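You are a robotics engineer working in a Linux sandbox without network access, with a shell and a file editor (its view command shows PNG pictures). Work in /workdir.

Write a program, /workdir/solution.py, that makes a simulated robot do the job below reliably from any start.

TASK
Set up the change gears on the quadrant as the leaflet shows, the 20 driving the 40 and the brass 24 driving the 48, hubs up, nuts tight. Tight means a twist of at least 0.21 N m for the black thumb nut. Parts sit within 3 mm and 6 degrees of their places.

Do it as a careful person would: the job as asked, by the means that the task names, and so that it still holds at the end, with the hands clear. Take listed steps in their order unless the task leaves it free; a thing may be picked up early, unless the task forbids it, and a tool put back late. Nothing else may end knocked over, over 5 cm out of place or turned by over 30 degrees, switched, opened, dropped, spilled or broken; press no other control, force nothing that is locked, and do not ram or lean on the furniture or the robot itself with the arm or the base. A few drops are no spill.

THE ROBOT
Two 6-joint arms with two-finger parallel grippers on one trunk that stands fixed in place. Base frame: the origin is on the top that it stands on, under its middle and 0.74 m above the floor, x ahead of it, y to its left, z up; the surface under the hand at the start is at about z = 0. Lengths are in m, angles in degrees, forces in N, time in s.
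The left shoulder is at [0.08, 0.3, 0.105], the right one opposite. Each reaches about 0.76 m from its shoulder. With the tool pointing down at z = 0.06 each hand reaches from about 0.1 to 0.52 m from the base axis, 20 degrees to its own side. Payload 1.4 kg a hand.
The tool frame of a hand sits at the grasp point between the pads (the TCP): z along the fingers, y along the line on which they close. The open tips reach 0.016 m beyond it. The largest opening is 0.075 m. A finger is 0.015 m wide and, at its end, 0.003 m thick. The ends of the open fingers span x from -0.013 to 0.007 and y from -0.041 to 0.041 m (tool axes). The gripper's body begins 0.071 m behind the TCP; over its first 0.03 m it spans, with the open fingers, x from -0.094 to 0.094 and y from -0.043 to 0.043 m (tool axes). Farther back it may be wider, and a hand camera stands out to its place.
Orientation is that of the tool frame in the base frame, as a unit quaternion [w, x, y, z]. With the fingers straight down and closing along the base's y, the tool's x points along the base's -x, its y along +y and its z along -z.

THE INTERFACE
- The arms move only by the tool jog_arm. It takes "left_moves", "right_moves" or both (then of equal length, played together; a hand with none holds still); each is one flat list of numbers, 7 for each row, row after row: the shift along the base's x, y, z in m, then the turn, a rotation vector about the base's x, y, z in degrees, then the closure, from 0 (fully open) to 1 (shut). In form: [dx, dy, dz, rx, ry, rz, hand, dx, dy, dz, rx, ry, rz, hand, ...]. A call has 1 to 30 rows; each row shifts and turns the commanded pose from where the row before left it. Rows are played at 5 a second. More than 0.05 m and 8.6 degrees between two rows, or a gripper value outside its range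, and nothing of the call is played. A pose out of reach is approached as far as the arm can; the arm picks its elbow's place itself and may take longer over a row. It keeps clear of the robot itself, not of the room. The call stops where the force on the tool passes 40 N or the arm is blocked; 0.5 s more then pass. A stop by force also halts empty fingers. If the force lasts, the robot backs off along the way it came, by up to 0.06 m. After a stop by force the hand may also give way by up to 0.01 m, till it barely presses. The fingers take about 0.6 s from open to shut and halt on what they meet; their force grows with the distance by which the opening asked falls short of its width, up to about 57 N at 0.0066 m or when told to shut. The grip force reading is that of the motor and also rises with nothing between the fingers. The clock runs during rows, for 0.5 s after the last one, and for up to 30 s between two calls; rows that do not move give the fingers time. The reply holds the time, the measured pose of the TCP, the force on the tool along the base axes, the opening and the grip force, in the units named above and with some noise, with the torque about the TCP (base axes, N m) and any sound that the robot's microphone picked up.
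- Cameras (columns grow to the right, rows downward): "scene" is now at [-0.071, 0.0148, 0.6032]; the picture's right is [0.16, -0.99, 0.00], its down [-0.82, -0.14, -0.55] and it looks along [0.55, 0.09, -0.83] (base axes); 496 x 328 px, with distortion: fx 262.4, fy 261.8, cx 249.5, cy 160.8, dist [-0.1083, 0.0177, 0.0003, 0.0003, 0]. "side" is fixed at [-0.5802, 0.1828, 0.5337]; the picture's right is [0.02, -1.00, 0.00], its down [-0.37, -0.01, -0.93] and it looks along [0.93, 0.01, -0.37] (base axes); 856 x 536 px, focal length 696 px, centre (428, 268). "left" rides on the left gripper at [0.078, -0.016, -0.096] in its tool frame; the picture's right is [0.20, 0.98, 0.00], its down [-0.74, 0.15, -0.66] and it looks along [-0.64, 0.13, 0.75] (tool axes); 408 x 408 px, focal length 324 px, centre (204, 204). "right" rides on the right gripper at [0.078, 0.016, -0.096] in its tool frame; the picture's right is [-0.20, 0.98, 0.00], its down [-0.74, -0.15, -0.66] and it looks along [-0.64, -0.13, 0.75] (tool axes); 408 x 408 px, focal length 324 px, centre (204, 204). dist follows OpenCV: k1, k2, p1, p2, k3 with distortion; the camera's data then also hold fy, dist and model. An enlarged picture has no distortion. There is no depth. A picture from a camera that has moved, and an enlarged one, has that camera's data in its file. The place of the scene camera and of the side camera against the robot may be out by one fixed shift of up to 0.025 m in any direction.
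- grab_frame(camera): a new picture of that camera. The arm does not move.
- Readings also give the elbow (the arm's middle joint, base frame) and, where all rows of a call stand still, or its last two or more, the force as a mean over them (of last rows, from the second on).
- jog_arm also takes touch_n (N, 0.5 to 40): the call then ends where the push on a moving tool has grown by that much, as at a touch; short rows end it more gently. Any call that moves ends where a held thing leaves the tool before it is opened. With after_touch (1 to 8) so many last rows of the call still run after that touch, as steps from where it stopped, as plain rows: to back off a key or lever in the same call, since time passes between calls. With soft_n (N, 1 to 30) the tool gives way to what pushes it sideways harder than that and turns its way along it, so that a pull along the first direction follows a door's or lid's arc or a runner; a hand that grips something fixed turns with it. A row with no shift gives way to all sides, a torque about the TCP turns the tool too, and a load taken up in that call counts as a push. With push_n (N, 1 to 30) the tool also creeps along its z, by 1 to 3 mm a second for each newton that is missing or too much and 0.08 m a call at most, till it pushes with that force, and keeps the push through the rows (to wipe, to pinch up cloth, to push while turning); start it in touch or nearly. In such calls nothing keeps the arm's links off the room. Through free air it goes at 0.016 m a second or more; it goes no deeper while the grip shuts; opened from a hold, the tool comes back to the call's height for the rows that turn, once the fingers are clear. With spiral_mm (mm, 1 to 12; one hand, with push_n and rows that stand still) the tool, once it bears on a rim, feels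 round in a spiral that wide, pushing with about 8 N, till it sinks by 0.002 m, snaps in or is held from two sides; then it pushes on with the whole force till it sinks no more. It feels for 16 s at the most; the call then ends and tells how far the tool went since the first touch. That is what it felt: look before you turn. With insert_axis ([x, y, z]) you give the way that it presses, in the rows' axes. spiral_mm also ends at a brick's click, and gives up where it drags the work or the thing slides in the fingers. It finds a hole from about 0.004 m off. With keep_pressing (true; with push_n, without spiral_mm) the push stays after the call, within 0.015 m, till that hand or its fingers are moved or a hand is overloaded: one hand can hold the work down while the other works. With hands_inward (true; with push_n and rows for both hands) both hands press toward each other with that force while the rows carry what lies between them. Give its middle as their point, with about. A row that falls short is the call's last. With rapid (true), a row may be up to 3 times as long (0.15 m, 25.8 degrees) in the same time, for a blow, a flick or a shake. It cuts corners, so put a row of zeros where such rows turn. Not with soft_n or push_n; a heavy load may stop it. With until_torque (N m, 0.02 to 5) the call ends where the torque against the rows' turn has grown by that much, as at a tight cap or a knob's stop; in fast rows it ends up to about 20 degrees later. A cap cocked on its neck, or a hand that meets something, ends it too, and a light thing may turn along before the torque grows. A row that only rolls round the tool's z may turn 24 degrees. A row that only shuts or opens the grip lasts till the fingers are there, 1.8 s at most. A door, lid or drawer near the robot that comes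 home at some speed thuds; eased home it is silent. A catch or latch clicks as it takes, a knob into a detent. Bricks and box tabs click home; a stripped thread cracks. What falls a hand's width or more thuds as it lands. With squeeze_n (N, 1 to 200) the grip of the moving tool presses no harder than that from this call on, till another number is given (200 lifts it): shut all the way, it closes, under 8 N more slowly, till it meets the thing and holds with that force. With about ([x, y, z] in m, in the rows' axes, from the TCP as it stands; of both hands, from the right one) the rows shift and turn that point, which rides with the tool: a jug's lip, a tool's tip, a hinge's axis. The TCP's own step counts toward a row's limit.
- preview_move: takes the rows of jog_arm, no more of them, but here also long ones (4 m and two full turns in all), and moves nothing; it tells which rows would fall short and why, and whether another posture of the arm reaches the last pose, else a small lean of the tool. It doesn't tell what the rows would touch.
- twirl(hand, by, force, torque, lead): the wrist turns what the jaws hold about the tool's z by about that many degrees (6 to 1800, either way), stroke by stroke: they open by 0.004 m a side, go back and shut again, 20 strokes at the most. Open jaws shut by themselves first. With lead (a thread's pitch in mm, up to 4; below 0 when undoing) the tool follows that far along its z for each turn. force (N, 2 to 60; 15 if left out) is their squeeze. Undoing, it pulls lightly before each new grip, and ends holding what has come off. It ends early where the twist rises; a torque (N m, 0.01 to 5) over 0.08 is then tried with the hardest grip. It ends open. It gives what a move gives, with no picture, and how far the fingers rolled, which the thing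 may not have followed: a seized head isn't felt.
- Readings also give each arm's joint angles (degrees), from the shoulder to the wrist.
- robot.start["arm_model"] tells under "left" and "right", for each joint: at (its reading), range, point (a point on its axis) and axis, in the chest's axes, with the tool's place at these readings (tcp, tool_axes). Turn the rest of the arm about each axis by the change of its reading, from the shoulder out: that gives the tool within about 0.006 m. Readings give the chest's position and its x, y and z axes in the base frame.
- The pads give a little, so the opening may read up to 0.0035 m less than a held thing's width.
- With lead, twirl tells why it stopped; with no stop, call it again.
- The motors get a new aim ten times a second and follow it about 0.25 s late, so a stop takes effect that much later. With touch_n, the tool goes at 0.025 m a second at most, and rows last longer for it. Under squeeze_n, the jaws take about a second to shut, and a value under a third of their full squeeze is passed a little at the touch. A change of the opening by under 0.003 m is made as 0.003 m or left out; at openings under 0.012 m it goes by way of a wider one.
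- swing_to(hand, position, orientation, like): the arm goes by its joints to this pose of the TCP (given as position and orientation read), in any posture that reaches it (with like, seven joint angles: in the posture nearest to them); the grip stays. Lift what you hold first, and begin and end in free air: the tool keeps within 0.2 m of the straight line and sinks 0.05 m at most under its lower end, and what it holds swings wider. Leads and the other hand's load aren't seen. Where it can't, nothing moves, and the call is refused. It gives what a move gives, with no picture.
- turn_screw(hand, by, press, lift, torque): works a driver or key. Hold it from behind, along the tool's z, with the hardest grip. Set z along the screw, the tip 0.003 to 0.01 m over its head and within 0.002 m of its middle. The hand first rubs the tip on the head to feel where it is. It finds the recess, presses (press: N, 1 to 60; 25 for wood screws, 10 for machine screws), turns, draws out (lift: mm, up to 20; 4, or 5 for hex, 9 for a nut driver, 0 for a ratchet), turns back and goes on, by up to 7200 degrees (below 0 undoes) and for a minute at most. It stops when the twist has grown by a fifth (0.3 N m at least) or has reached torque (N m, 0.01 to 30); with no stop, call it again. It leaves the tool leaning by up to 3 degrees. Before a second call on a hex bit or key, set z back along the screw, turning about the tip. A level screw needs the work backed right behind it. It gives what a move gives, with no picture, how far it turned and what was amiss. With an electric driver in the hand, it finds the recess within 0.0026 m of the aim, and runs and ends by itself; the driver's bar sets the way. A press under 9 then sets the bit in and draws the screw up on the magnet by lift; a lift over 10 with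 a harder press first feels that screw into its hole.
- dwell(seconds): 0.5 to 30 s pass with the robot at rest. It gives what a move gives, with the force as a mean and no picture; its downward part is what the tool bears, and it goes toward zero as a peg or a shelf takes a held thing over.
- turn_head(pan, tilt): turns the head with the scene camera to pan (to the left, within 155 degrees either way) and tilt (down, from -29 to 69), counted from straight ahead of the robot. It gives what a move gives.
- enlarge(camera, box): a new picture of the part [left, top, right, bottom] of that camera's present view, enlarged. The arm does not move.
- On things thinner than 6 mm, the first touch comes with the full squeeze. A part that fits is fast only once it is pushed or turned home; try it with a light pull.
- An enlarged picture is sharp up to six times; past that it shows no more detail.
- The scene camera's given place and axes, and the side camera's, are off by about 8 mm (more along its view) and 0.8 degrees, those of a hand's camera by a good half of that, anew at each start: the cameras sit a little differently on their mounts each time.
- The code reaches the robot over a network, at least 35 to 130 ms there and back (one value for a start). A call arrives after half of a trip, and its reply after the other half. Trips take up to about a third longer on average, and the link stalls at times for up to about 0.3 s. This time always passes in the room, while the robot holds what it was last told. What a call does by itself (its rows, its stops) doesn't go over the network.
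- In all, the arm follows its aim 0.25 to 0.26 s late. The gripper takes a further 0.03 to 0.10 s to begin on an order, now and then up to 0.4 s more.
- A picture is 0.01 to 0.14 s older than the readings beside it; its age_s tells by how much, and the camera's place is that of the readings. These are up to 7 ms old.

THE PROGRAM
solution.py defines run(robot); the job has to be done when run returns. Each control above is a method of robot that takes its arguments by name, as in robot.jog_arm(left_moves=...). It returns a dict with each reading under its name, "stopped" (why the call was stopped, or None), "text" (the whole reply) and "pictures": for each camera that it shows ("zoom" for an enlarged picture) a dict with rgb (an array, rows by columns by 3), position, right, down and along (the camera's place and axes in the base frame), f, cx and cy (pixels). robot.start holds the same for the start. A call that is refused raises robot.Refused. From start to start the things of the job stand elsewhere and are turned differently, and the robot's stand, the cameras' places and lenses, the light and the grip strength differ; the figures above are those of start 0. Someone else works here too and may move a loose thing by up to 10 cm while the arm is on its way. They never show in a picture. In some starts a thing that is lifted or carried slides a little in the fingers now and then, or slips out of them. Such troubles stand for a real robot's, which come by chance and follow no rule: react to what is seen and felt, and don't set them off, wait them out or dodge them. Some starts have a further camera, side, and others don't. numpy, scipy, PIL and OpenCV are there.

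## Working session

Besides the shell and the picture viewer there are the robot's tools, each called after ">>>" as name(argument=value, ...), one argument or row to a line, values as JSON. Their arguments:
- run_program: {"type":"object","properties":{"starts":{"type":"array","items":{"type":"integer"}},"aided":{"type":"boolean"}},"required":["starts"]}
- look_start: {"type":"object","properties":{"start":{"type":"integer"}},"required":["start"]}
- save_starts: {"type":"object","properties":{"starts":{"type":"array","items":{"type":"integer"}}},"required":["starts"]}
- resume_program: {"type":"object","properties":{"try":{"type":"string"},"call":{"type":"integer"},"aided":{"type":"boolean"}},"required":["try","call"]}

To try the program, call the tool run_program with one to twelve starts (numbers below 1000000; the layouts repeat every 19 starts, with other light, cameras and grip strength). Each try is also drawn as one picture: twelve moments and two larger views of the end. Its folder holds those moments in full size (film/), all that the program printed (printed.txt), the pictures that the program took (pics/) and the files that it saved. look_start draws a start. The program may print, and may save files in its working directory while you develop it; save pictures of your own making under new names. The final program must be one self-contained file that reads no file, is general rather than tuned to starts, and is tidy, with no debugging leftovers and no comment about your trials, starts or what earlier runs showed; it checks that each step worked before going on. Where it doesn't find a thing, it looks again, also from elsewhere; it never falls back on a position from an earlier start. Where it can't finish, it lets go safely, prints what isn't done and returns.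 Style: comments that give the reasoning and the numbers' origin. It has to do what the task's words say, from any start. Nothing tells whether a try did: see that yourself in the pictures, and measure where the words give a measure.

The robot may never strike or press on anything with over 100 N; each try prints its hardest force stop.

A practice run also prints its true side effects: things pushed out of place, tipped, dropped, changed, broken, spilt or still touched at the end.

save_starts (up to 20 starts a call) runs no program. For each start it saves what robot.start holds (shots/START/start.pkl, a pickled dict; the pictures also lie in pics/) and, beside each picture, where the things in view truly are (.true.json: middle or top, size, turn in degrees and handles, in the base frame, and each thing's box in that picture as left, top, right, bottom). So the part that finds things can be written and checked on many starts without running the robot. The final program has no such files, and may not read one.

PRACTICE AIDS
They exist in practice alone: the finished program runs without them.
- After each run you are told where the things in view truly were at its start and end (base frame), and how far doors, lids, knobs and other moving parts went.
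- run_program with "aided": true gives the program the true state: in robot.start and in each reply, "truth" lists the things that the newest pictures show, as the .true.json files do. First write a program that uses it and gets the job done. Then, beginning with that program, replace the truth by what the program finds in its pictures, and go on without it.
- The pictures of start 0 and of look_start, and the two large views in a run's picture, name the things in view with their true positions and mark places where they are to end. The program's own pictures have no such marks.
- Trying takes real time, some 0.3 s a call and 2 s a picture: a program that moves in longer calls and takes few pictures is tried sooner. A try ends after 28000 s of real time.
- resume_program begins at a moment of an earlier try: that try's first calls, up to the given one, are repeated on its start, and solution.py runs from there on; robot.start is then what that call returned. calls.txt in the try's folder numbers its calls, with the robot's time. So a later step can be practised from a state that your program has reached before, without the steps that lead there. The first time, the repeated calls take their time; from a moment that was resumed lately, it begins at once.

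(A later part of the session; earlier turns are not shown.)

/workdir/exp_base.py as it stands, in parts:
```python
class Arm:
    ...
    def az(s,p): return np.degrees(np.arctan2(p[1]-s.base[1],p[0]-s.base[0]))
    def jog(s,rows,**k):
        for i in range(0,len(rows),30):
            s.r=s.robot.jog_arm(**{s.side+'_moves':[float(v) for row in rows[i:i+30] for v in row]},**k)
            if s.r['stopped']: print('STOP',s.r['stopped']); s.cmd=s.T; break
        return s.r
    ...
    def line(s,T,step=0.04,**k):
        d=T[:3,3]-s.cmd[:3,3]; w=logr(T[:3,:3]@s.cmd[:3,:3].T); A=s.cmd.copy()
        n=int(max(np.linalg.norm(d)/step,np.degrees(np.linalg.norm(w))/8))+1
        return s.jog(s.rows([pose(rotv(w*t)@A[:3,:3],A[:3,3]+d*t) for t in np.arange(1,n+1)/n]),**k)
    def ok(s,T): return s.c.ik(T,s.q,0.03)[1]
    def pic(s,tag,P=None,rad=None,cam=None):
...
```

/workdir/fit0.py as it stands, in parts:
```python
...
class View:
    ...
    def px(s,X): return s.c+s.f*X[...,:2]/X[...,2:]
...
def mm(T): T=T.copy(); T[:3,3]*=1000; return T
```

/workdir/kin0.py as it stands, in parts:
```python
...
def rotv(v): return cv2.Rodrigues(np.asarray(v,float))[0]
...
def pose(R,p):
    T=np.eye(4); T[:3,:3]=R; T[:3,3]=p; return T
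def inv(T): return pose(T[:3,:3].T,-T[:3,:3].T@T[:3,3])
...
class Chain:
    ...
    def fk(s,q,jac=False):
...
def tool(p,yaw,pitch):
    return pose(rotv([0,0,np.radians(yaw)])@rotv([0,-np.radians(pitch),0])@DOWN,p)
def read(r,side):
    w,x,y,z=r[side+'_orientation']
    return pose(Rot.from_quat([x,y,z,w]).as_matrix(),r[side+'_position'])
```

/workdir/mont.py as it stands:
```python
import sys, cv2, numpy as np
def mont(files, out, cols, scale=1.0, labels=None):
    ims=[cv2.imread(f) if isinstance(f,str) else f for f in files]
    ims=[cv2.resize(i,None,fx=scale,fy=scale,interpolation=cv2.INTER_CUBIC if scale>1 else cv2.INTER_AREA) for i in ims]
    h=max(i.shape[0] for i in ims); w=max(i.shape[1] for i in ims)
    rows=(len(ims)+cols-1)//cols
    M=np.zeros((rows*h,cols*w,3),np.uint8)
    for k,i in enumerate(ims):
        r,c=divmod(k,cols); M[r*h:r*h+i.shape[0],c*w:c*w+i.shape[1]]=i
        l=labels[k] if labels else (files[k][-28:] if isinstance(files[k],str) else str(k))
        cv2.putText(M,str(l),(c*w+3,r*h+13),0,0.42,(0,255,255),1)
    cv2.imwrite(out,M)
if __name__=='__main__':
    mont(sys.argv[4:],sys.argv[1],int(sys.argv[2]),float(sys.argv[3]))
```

View /workdir/my/m1.png

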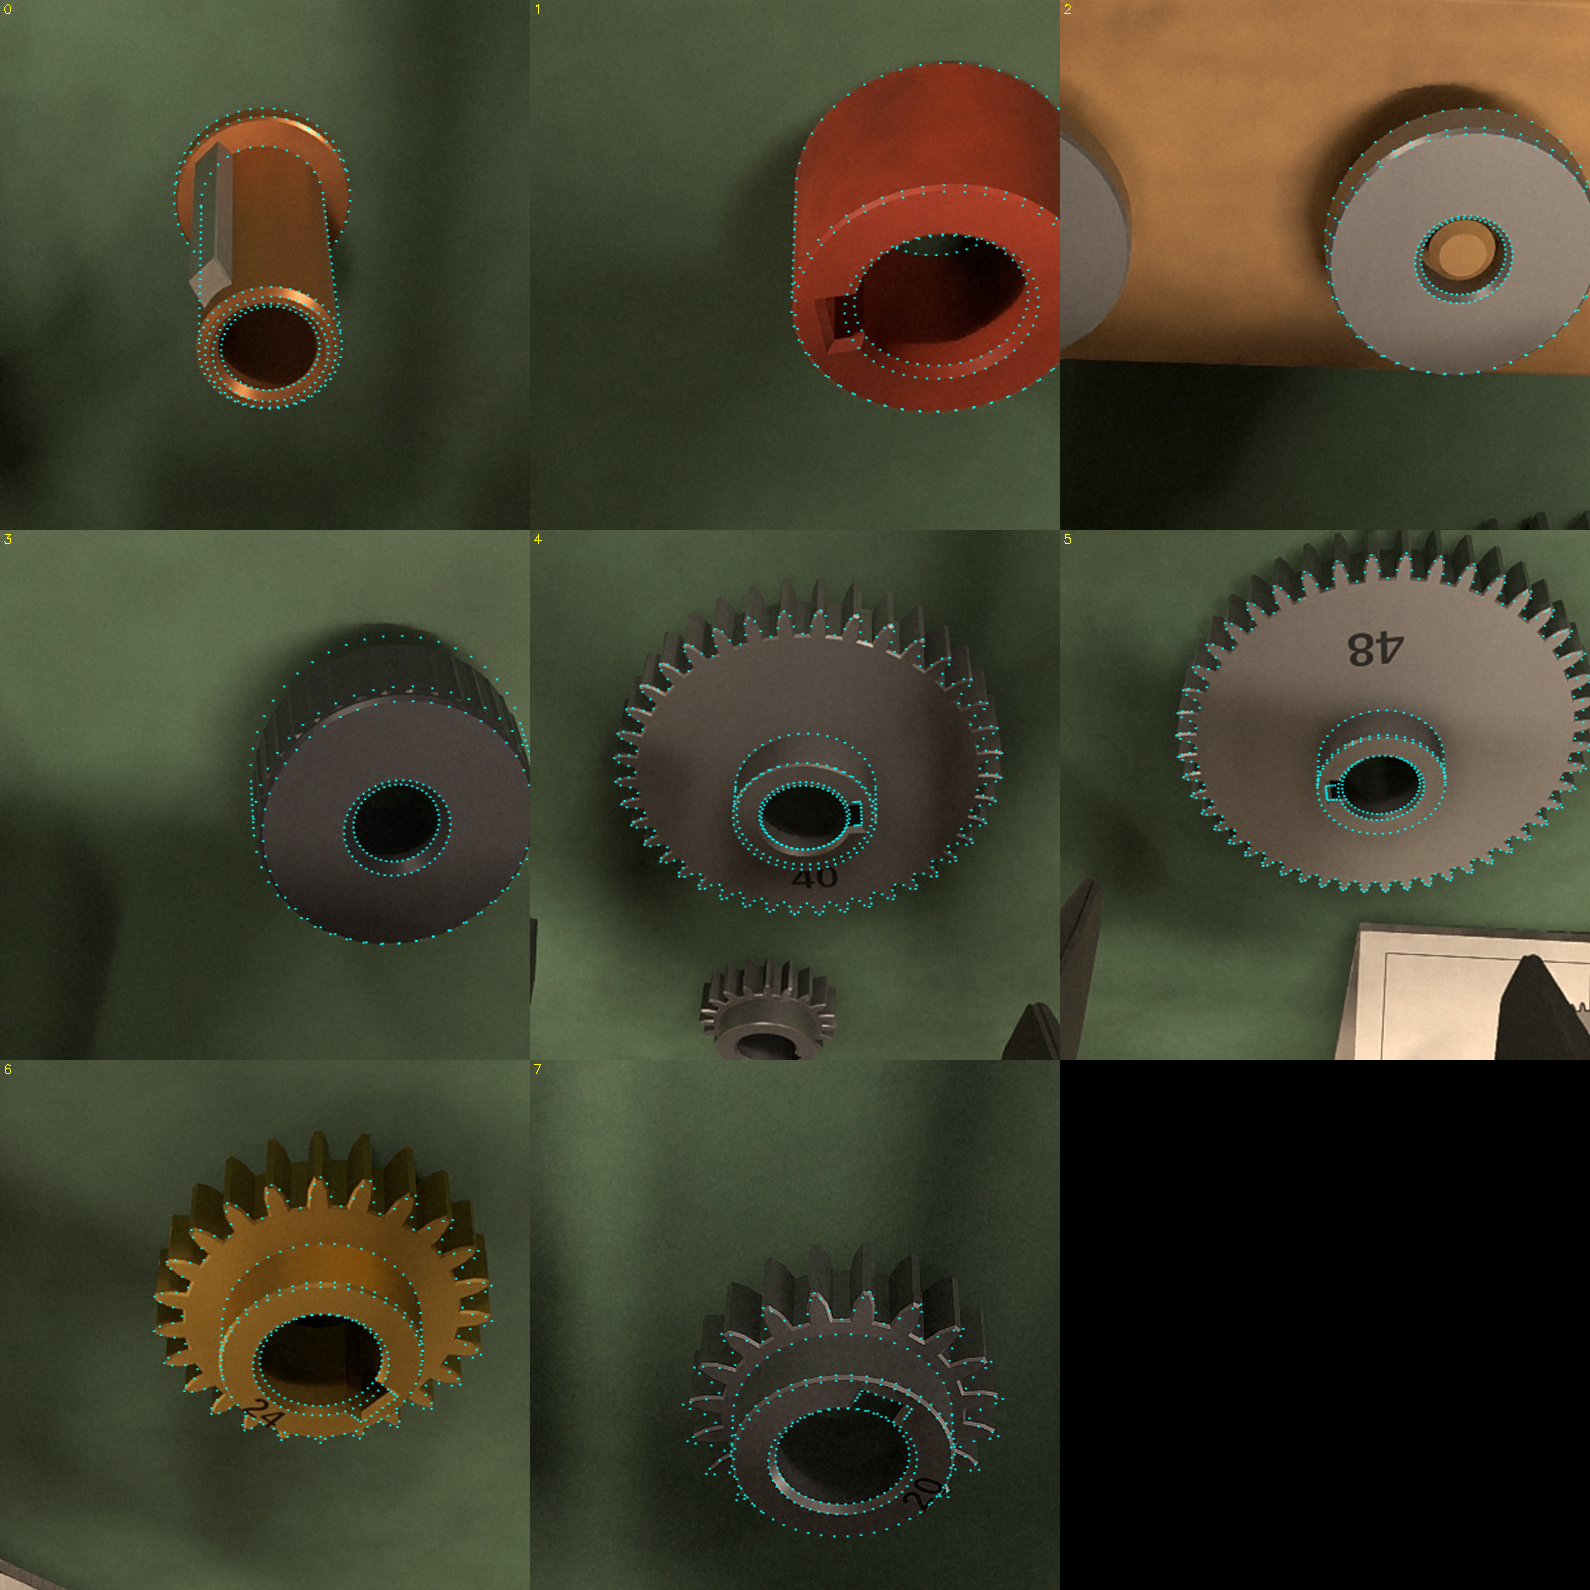

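```bash
cd /workdir; cat > exp2.py <<'EOF'
def run(robot):
    a=Arm(robot,'left'); rng=np.random.default_rng(1)
    things=robot.start['truth']; Q=np.array([0.4025,0.199,0.06])
    CAM=np.array([0.078,-0.016,-0.096]); Rc=np.array([[.2,.98,0],[-.74,.15,-.66],[-.64,.13,.75]])
    def clear(T):
        pts=[T[:3,:3]@v+T[:3,3] for v in ([0,.04,.016],[0,-.04,.016],CAM+[.025,0,0],[.09,.04,-.07],[.09,-.04,-.07],[-.09,0,-.07],[0,0,-.07])]
        for p in pts:
            if p[2]<0.065 or (np.hypot(*(p-Q)[:2])<0.12 and p[2]<0.125) or (p[0]*.8-p[1]*.6>.40) or np.hypot(*p[:2])<.12: return False
        return True
    def via(T):
        p=a.T[:3,3].copy(); p[2]=0.18; a.line(tool(p,a.az(p),25))
        p=T[:3,3].copy(); p[2]=0.18; a.line(tool(p,a.az(p),25))
        a.line(T); a.jog([[0]*7]*3)
    for i in (0,2,3,6,7,8,9,11,14):
        t=things[i]; P=np.array(t['centre'])+[-0.007,0.002,0.003]
        for el in (85,55,22):
            best=None
            for k in range(400):
                T=tool([0,0,0],a.az(P)+rng.uniform(-90,90),rng.uniform(-25,45)); d=rng.uniform(.13,.2)+(0.05 if el<30 else 0)
                v=Rc.T@np.array([rng.uniform(-.2,.2),rng.uniform(-.42,-.1),1]); v/=np.linalg.norm(v)
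                T[:3,3]=P-T[:3,:3]@(CAM+d*v); e=np.degrees(np.arcsin(-(T[:3,:3]@v)[2])); c=abs(e-el)+d*40
                if (best is None or c<best[0]) and clear(T) and a.ok(T): best=(c,T,e)
            if best is None: continue
            via(best[1]); print(t['name'],best[2])
            a.pic(t['name'],P,max(t['size'])*0.55+0.008); a.log[-1]['thing']=t
            if 'forty' in t['name']: a.pic(t['name'],P+[0,0,.007],.026); a.log[-1]['thing']=t
    via(tool([0.3,0.42,0.14],20,10))
    for g in (0,0.3,0.5,0.6,0.75,1):
        a.grip=g; a.jog([[0]*6+[g]]*3); a.pic('fingers')
    a.grip=0.6
    for yaw,pitch in ((-90,0),(-45,0),(0,0),(45,0),(90,0)):
        a.line(tool([0.25,0.08,0.14],yaw-45,pitch)); a.jog([[0]*6+[.6]]*2)
        r=robot.enlarge(camera='side',box=[400,130,680,400]); a.log.append(dict(tag='side',pic=r['pictures']['zoom'],r={k:v for k,v in a.r.items() if k!='pictures'}))
    pickle.dump((robot.start,a.log),open('log.pkl','wb'))
EOF
cat kin0.py exp_base.py exp2.py > solution.py
```

```text
(no output)
```

>>> run_program(
  starts=[6],
  aided=true,
)

```text
start 6: the program ran to its end; ended at 201 s after 167 calls; force stops 0; side effects: none; picture: runs/007_start6/film.png
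truly, at the start (base frame, m): keyed bush middle [0.33, 0.271, 0.022], turned -42.0 degrees; gear washer middle [0.25, 0.004, 0.023], turned -132.0 degrees; keyed bush middle [0.511, 0.29, 0.022], turned 158.0 degrees; gear washer middle [0.218, -0.031, 0.023], turned -132.0 degrees; keyed bush middle [0.607, 0.235, 0.022], turned 24.0 degrees; gear washer middle [0.186, -0.067, 0.023], turned -132.0 degrees; twenty tooth gear middle [0.441, 0.599, 0.01], turned -154.0 degrees; forty tooth gear middle [0.234, 0.246, 0.01], turned -65.0 degrees; twenty-four tooth gear middle [0.526, 0.094, 0.01], turned -32.0 degrees; forty-eight tooth gear middle [0.379, -0.019, 0.01], turned 115.0 degrees; red gear spacer middle [0.343, -0.199, 0.01], turned -23.0 degrees; red gear spacer middle [0.257, -0.097, 0.01], turned 84.0 degrees; black thumb nut middle [0.16, 0.029, 0.009], turned -13.0 degrees; black thumb nut middle [0.195, 0.111, 0.009], turned -5.0 degrees; black thumb nut middle [0.289, 0.159, 0.009], turned -113.0 degrees; peg strip middle [0.218, -0.031, 0.012], turned -132.0 degrees
truly, at the end (base frame, m): keyed bush middle [0.33, 0.271, 0.022], turned -42.0 degrees; gear washer middle [0.25, 0.004, 0.023], turned -132.0 degrees; keyed bush middle [0.511, 0.29, 0.022], turned 158.0 degrees; gear washer middle [0.218, -0.031, 0.023], turned -132.0 degrees; keyed bush middle [0.607, 0.235, 0.022], turned 24.0 degrees; gear washer middle [0.186, -0.067, 0.023], turned -132.0 degrees; twenty tooth gear middle [0.492, 0.676, 0.01], turned -158.0 degrees; forty tooth gear middle [0.234, 0.246, 0.01], turned -65.0 degrees; twenty-four tooth gear middle [0.526, 0.094, 0.01], turned -32.0 degrees; forty-eight tooth gear middle [0.379, -0.019, 0.01], turned 115.0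 degrees; red gear spacer middle [0.343, -0.199, 0.01], turned -23.0 degrees; red gear spacer middle [0.257, -0.097, 0.01], turned 84.0 degrees; black thumb nut middle [0.16, 0.029, 0.009], turned -13.0 degrees; black thumb nut middle [0.195, 0.111, 0.009], turned -5.0 degrees; black thumb nut middle [0.289, 0.159, 0.009], turned -113.0 degrees; peg strip middle [0.218, -0.031, 0.012], turned -132.0 degrees
keyed bush 80.16643656567034
keyed bush 53.812796718659385
keyed bush 22.008565829144022
keyed bush 59.010492852817
keyed bush 55.76021914619313
keyed bush 22.29040012439673
gear washer 84.43441075203441
gear washer 54.871947855939275
gear washer 22.64957243841074
twenty tooth gear 54.360899638104684
twenty tooth gear 54.1423814393128
twenty tooth gear 22.581726179573934
forty tooth gear 84.78547774426639
forty tooth gear 55.1051318820404
forty tooth gear 25.130567633659524
twenty-four tooth gear 29.38174613391932
twenty-four tooth gear 26.242581162044207
forty-eight tooth gear 62.891291159418365
forty-eight tooth gear 54.3502427002138
forty-eight tooth gear 23.033664993473
red gear spacer 83.01852148768971
red gear spacer 55.098860739781045
red gear spacer 21.768594221434903
black thumb nut 75.6282275496137
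black thumb nut 52.322216184038886
black thumb nut 22.33444777338492
```

```bash
cd /workdir; python3 - <<'EOF'
import pickle,glob
from mont import mont
st,log=pickle.load(open(sorted(glob.glob('runs/*'))[-1]+'/log.pkl','rb'))
L=[l for l in log if 'thing' in l]
mont([l['pic']['rgb'][:,:,::-1] for l in L],'my/m1.png',7,0.62,[str(i)+l['tag'] for i,l in enumerate(L)])
L=[l for l in log if l['tag']=='side']
mont([l['pic']['rgb'][:,130:730,::-1] for l in L],'my/m2.png',3,0.9)
EOF
```

```text
(no output)
```

View /workdir/my/m1.png

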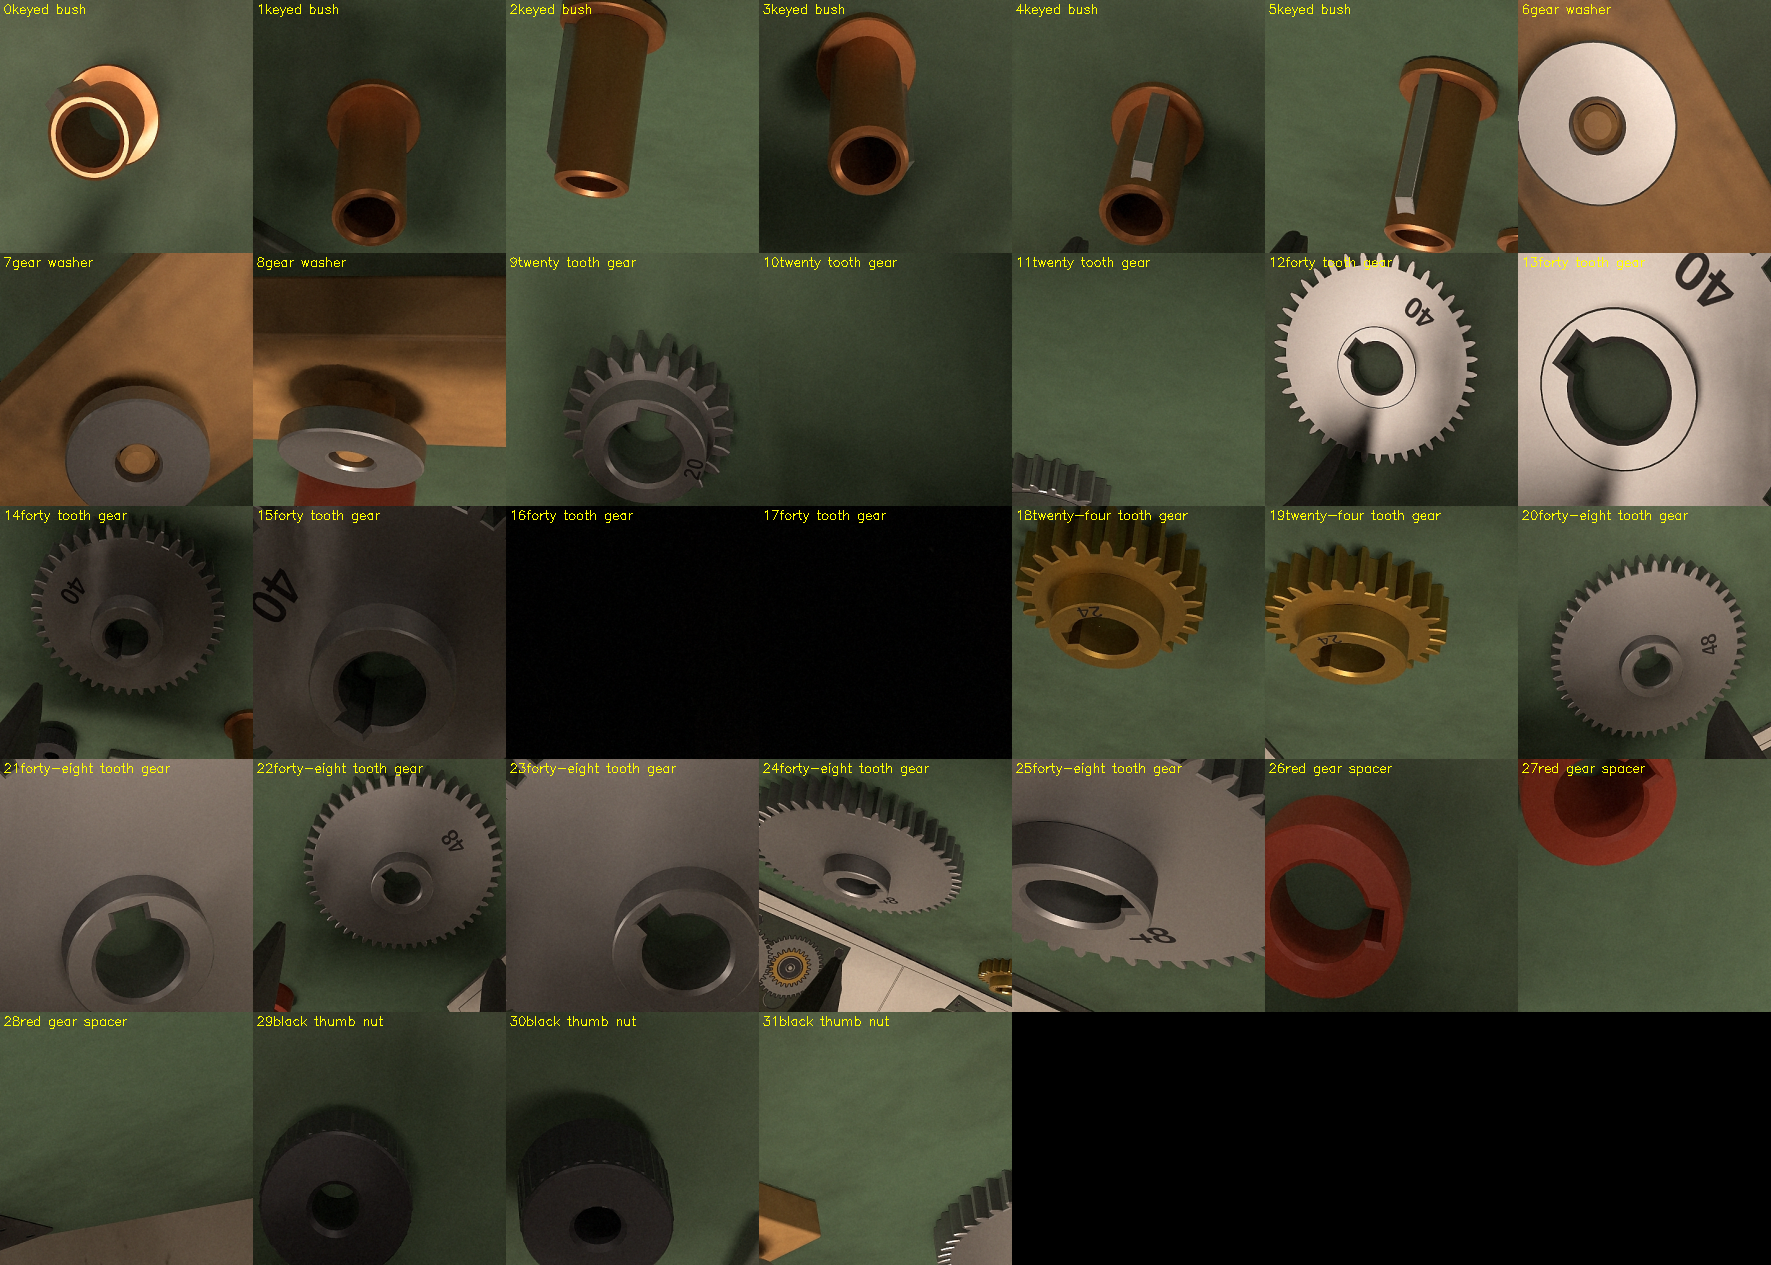

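View /workdir/my/m2.png

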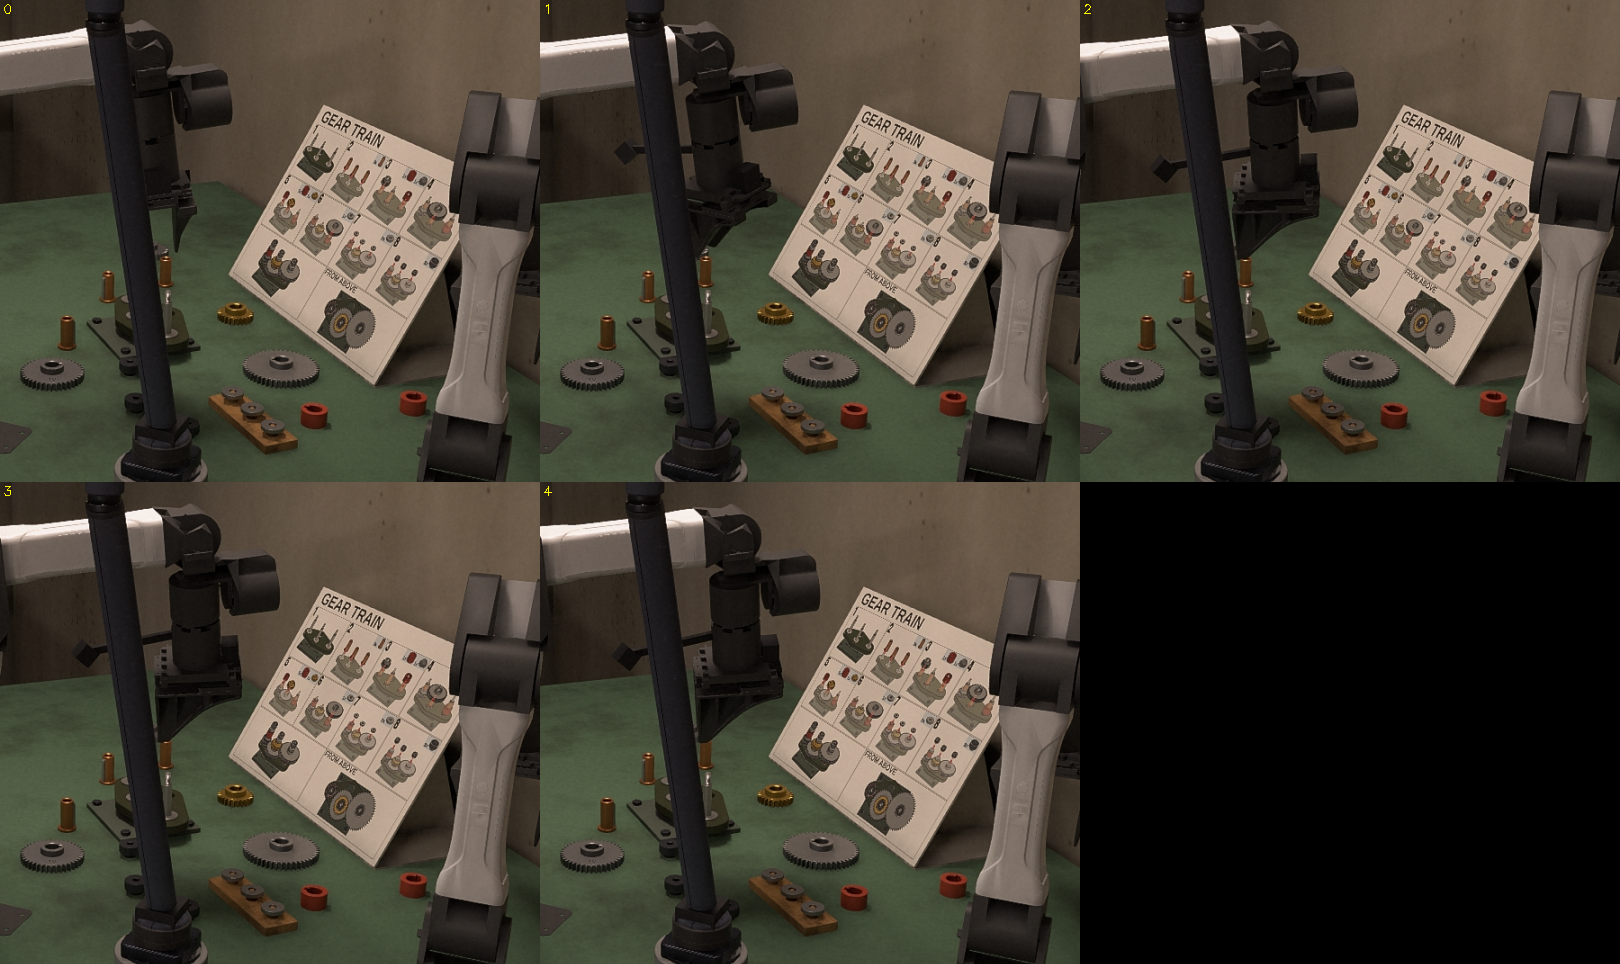

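```bash
cd /workdir; python3 - <<'EOF'
from kin0 import *
st,log=pickle.load(open('runs/007_start6/log.pkl','rb'))
base=set(st)
for i,l in enumerate(log):
    ex={k:v for k,v in l['r'].items() if k not in base and 'mean' not in k and 'allow' not in k}
    if ex or i in (16,26,27,28,29,30,31) or l['tag']=='side': print(i,l['tag'],l['r']['left_position'],l['r']['left_joint angles'],str(ex)[:300])
print([(l['r']['left_opening']) for l in log if l['tag']=='fingers'])
from mont import mont
mont([l['pic']['rgb'][:,:,::-1] for l in log if l['tag']=='fingers'],'my/m1.png',3,1.3)
EOF
tail -22 runs/007_start6/calls.txt | tr '\n' ';'
```

```text
16 forty tooth gear [0.1569, 0.3302, 0.1049] [-56.7, -51.0, 0.0, 139.6, 84.1, 53.5, -77.6] {}
26 red gear spacer [0.2559, -0.0662, 0.1415] [56.4, 37.5, 0.0, 50.8, 87.2, 87.8, 48.5] {}
27 red gear spacer [0.2256, -0.0883, 0.155] [73.7, 21.5, 0.0, 74.3, 61.1, 111.6, 16.4] {}
28 red gear spacer [0.219, -0.0064, 0.131] [44.7, -8.5, 0.0, 124.0, 34.4, 37.2, -83.5] {}
29 black thumb nut [0.279, 0.1612, 0.1388] [27.4, 4.9, 0.0, 96.4, 77.2, 85.7, 12.8] {}
30 black thumb nut [0.2439, 0.1827, 0.1471] [42.4, -25.6, 0.0, 121.0, 59.8, 104.2, 4.3] {}
31 black thumb nut [0.2259, 0.2358, 0.1531] [-16.6, -33.5, 0.0, 129.5, 84.9, 37.2, -117.4] {}
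38 side [0.2335, 0.0901, 0.2143] [54.9, -6.8, 0.0, 90.2, 87.4, 82.5, -99.2] {}
39 side [0.2319, 0.0897, 0.2158] [58.7, -1.9, 0.0, 85.5, 84.9, 91.2, -51.8] {}
40 side [0.232, 0.0897, 0.2146] [57.8, 4.0, 0.0, 79.6, 87.6, 97.6, -15.4] {}
41 side [0.2323, 0.0894, 0.2126] [57.5, 4.5, 0.0, 79.4, 87.7, 98.0, -12.0] {}
42 side [0.2318, 0.0896, 0.2119] [57.4, 4.6, 0.0, 79.4, 87.7, 98.7, -8.4] {}
[0.0749, 0.0528, 0.038, 0.03, 0.019, 0.0]
146 182.1 s grab_frame;147 183.4 s jog_arm;148 183.5 s grab_frame;149 184.8 s jog_arm;150 184.9 s grab_frame;151 186.7 s jog_arm;152 186.7 s grab_frame;153 191.3 s jog_arm;154 192.2 s jog_arm;155 192.3 s enlarge;156 194.1 s jog_arm;157 195.1 s jog_arm;158 195.1 s enlarge;159 196.9 s jog_arm;160 197.9 s jog_arm;161 197.9 s enlarge;162 198.7 s jog_arm;163 199.6 s jog_arm;164 199.7 s enlarge;165 200.5 s jog_arm;166 201.4 s jog_arm;167 201.5 s enlarge;
```

View /workdir/my/m1.png

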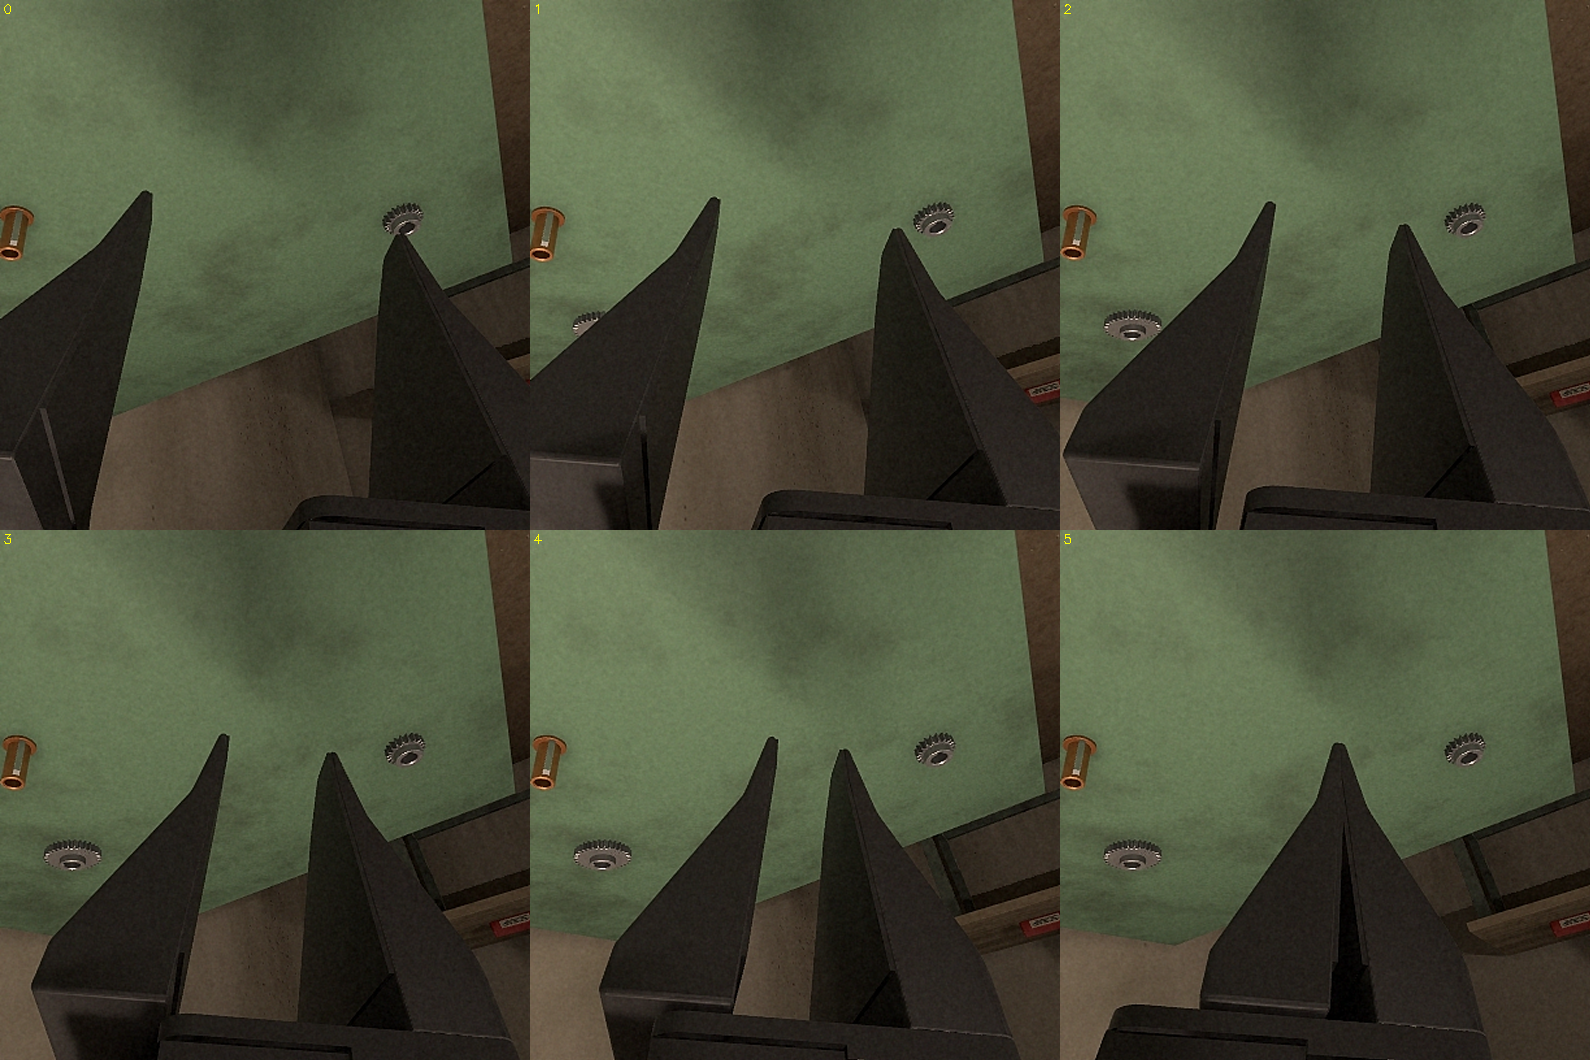

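```bash
cd /workdir; cat > f1.py <<'EOF'
from fit0 import *
from mont import mont
st,log=pickle.load(open('runs/007_start6/log.pkl','rb'))
L=[l for l in log if l['tag']=='fingers']
X=[inv(read(l['r'],'left'))@View(l['pic']).T for l in log]
print(np.mean([x[:3,3] for x in X],0)*1e3,np.std([x[:3,3] for x in X],0)*1e3)
print(Rot.from_matrix([x[:3,:3] for x in X]).mean().as_matrix().round(5).T)
for s in range(0,19,4):
    d=pickle.load(open(f'shots/{s}/start.pkl','rb'))
    print([(inv(read(d,k))@View(d['pictures'][k]).T)[:3,3].round(4) for k in ('left','right')])
M=pose(Rot.from_matrix([x[:3,:3] for x in X]).mean().as_matrix(),np.mean([x[:3,3] for x in X],0))
C=mm(M@pose(rotv(np.radians([.23,.1,.12])),np.array([-3.4,2.6,3.7])/1e3)); print(C[:3,3])
def warp(l,f,ext):
    v=View(l['pic']); a,b=np.meshgrid(np.arange(*ext[0],.125),np.arange(*ext[1],.125)); P=f(a,b)
    u=v.px((P-C[:3,3])@C[:3,:3]).astype(np.float32)
    im=cv2.remap(v.rgb[:,:,::-1].copy(),u[...,0],u[...,1],cv2.INTER_CUBIC); im=(255*(im/255.)**0.5).astype(np.uint8)
    for k in range(-100,100,10):
        c=(0,0,255) if k==0 else (255,200,0)
        cv2.line(im,(int((k-ext[0][0])*8),0),(int((k-ext[0][0])*8),2000),c,1); cv2.line(im,(0,int((k-ext[1][0])*8)),(2000,int((k-ext[1][0])*8)),c,1)
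    return im
ims=[]
for i in (0,2):
    o=L[i]['r']['left_opening']*500
    ims.append(warp(L[i],lambda a,b:np.stack([a,0*a+o,b],-1),((-45,20),(-60,25))))
ims.append(warp(L[5],lambda a,b:np.stack([0*a+6,a,b],-1),((-35,30),(-60,25))))
mont(ims,'my/m1.png',3)
EOF
python3 f1.py
```

```text
[   2.32121501 -136.87215917 -161.91938392] [297.70310521 377.54164765 187.13482516]
[[ 0.15604  0.98681 -0.04312]
 [-0.7983   0.10028 -0.59386]
 [-0.5817   0.12709  0.80342]]
[array([ 0.0773, -0.0174, -0.0971]), array([ 0.0781,  0.0174, -0.0974])]
[array([ 0.0791, -0.0148, -0.0969]), array([ 0.0785,  0.0151, -0.0972])]
[array([ 0.0795, -0.0168, -0.0971]), array([ 0.0748,  0.0154, -0.0949])]
[array([ 0.0785, -0.017 , -0.0972]), array([ 0.0772,  0.017 , -0.097 ])]
[array([ 0.0791, -0.0165, -0.0969]), array([ 0.0775,  0.0157, -0.0971])]
[  -2.43716761 -139.49635953 -160.3441483 ]
```

View /workdir/my/m1.png

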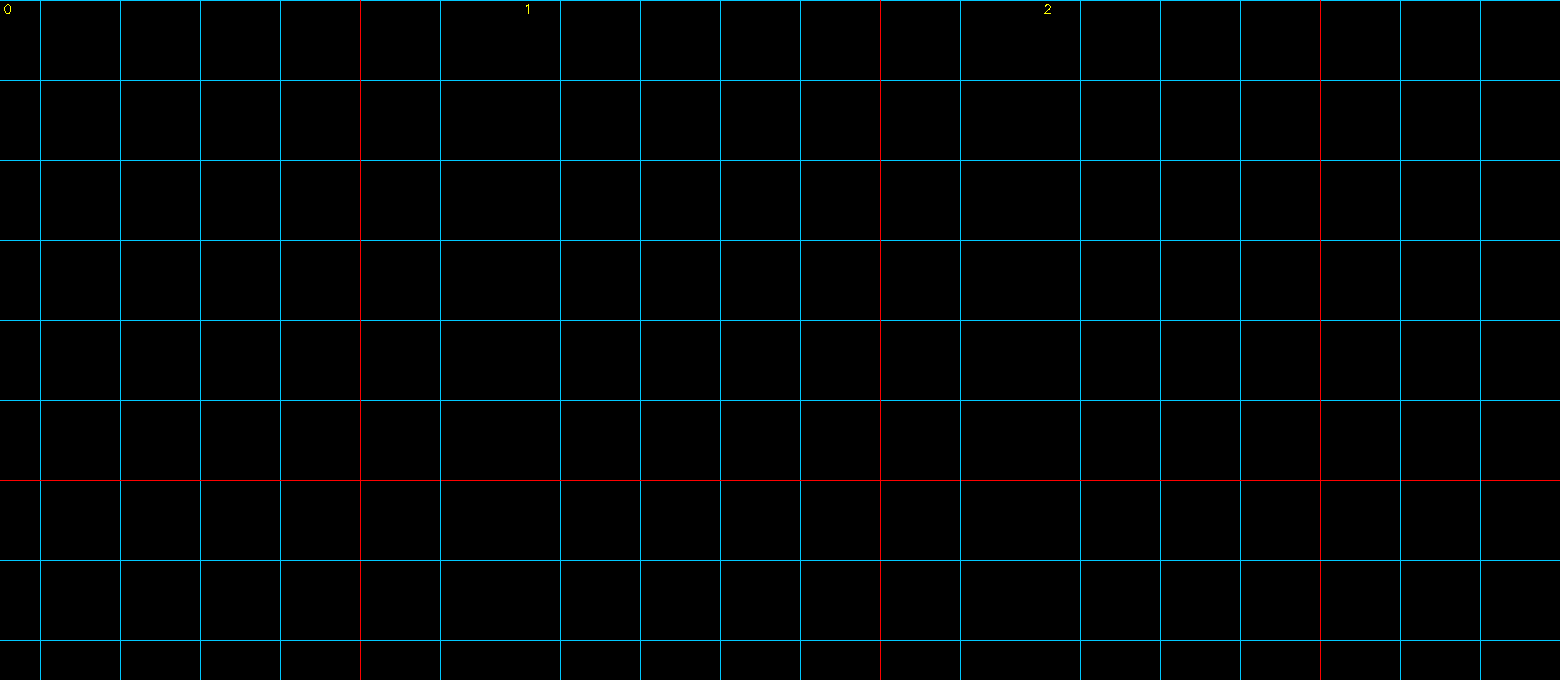

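```bash
cd /workdir; sed -i "s/View(l\['pic'\]).T for l in log\]/View(l['pic']).T for l in log[:38]]/" f1.py; cat >> f1.py <<'EOF'
for run in ('006_start0','006_start6','007_start6'):
    st,log=pickle.load(open(f'runs/{run}/log.pkl','rb')); log=[l for l in log if l['tag']!='side']; c=Chain(st,'left')
    A=np.vstack([np.c_[read(l['r'],'left')[:3,:3],np.eye(3)] for l in log]); b=np.concatenate([l['pic']['position']-np.array(l['r']['left_position']) for l in log])*1e3
    x=np.linalg.lstsq(A,b,rcond=None)[0]; print(run,x.round(2),(A@x-b).reshape(-1,3).std(0).round(2))
    E=np.array([c.fk(np.radians(l['r']['left_joint angles'])[J])[:3,3]-l['r']['left_position'] for l in log])*1e3; print(E.mean(0).round(2),E.std(0).round(2),np.abs(E).max(0))
    x=np.linalg.lstsq(A,E.ravel(),rcond=None)[0]; print('  fk',x.round(2),(A@x-E.ravel()).reshape(-1,3).std(0).round(2))
EOF
python3 f1.py
```

```text
[ 77.81432623 -16.69147784 -96.73076698] [0.5858174  0.56823636 0.3448175 ]
[[ 2.0205e-01  9.7937e-01  6.8000e-04]
 [-7.3892e-01  1.5290e-01 -6.5622e-01]
 [-6.4279e-01  1.3209e-01  7.5457e-01]]
[array([ 0.0773, -0.0174, -0.0971]), array([ 0.0781,  0.0174, -0.0974])]
[array([ 0.0791, -0.0148, -0.0969]), array([ 0.0785,  0.0151, -0.0972])]
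[array([ 0.0795, -0.0168, -0.0971]), array([ 0.0748,  0.0154, -0.0949])]
[array([ 0.0785, -0.017 , -0.0972]), array([ 0.0772,  0.017 , -0.097 ])]
[array([ 0.0791, -0.0165, -0.0969]), array([ 0.0775,  0.0157, -0.0971])]
[ 72.82784485 -19.13507423 -95.64732793]
006_start0 [ 78.26 -16.19 -96.27   1.05  -1.     0.91] [0.23 0.14 0.15]
[-0.08  0.13  0.11] [0.21 0.21 0.24] [0.53302193 0.59386434 0.59698788]
  fk [ 0.01  0.1  -0.03 -0.1   0.06  0.09] [0.2  0.21 0.24]
006_start6 [ 78.23 -16.18 -96.08   0.11  -1.04   0.88] [0.18 0.15 0.16]
[-0.07  0.03  0.11] [0.19 0.18 0.21] [0.36557396 0.47361654 0.49580572]
  fk [-0.02 -0.05 -0.22 -0.04  0.06 -0.11] [0.19 0.18 0.21]
007_start6 [ 78.19 -16.15 -96.43   0.19  -0.99   0.46] [0.19 0.14 0.17]
[-0.09  0.14  0.04] [0.19 0.17 0.29] [0.41501623 0.46241038 0.59790731]
  fk [ 0.01 -0.05  0.11 -0.1   0.18  0.14] [0.19 0.17 0.29]
```

View /workdir/my/m1.png

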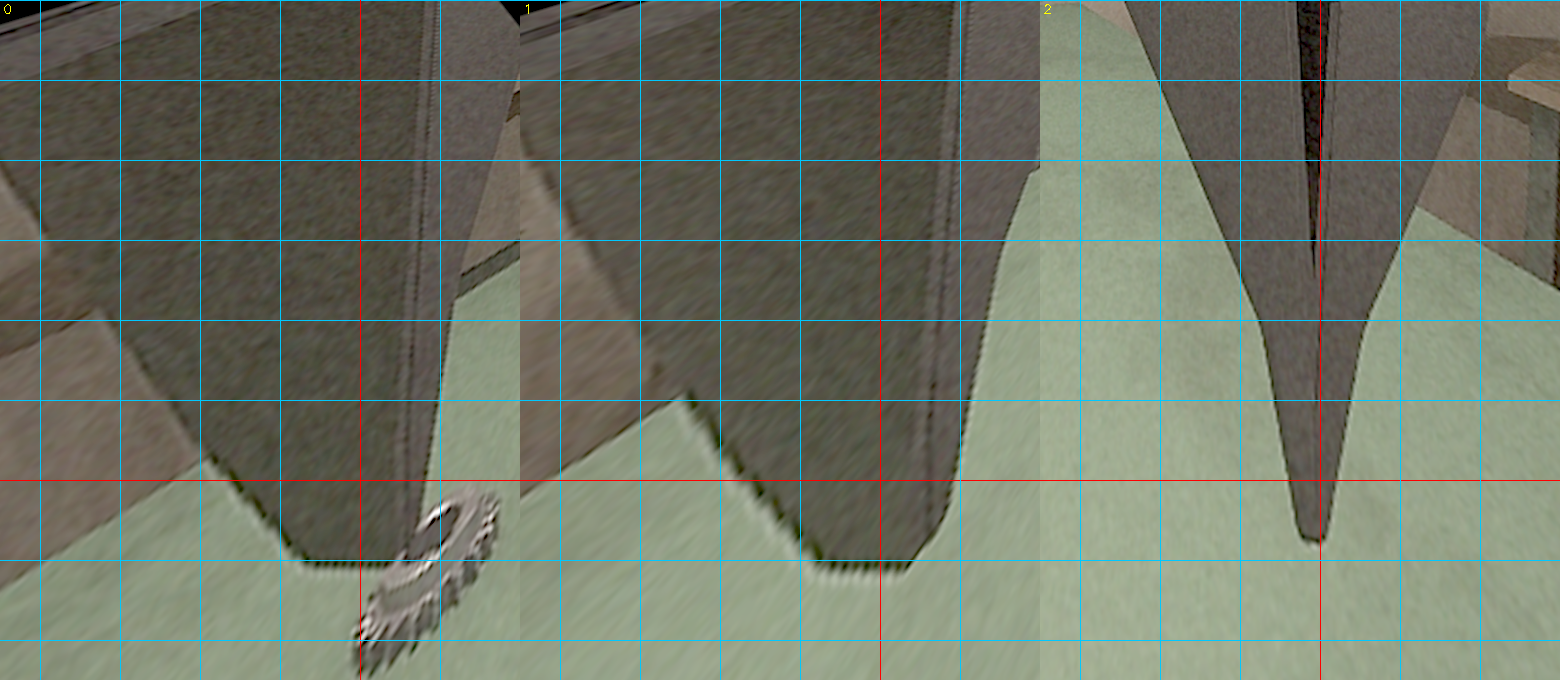

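```bash
cd /workdir; python3 - <<'EOF'
from fit0 import *
from mont import mont
st,log=pickle.load(open('runs/007_start6/log.pkl','rb'))
g=lambda im:(255*(im/255.)**0.6).astype(np.uint8)
mont([g(log[i]['pic']['rgb'][:,:,::-1]) for i in (2,5,0,13,25,23,8,29,30)],'my/m1.png',3,1.25)
EOF
```

```text
(no output)
```

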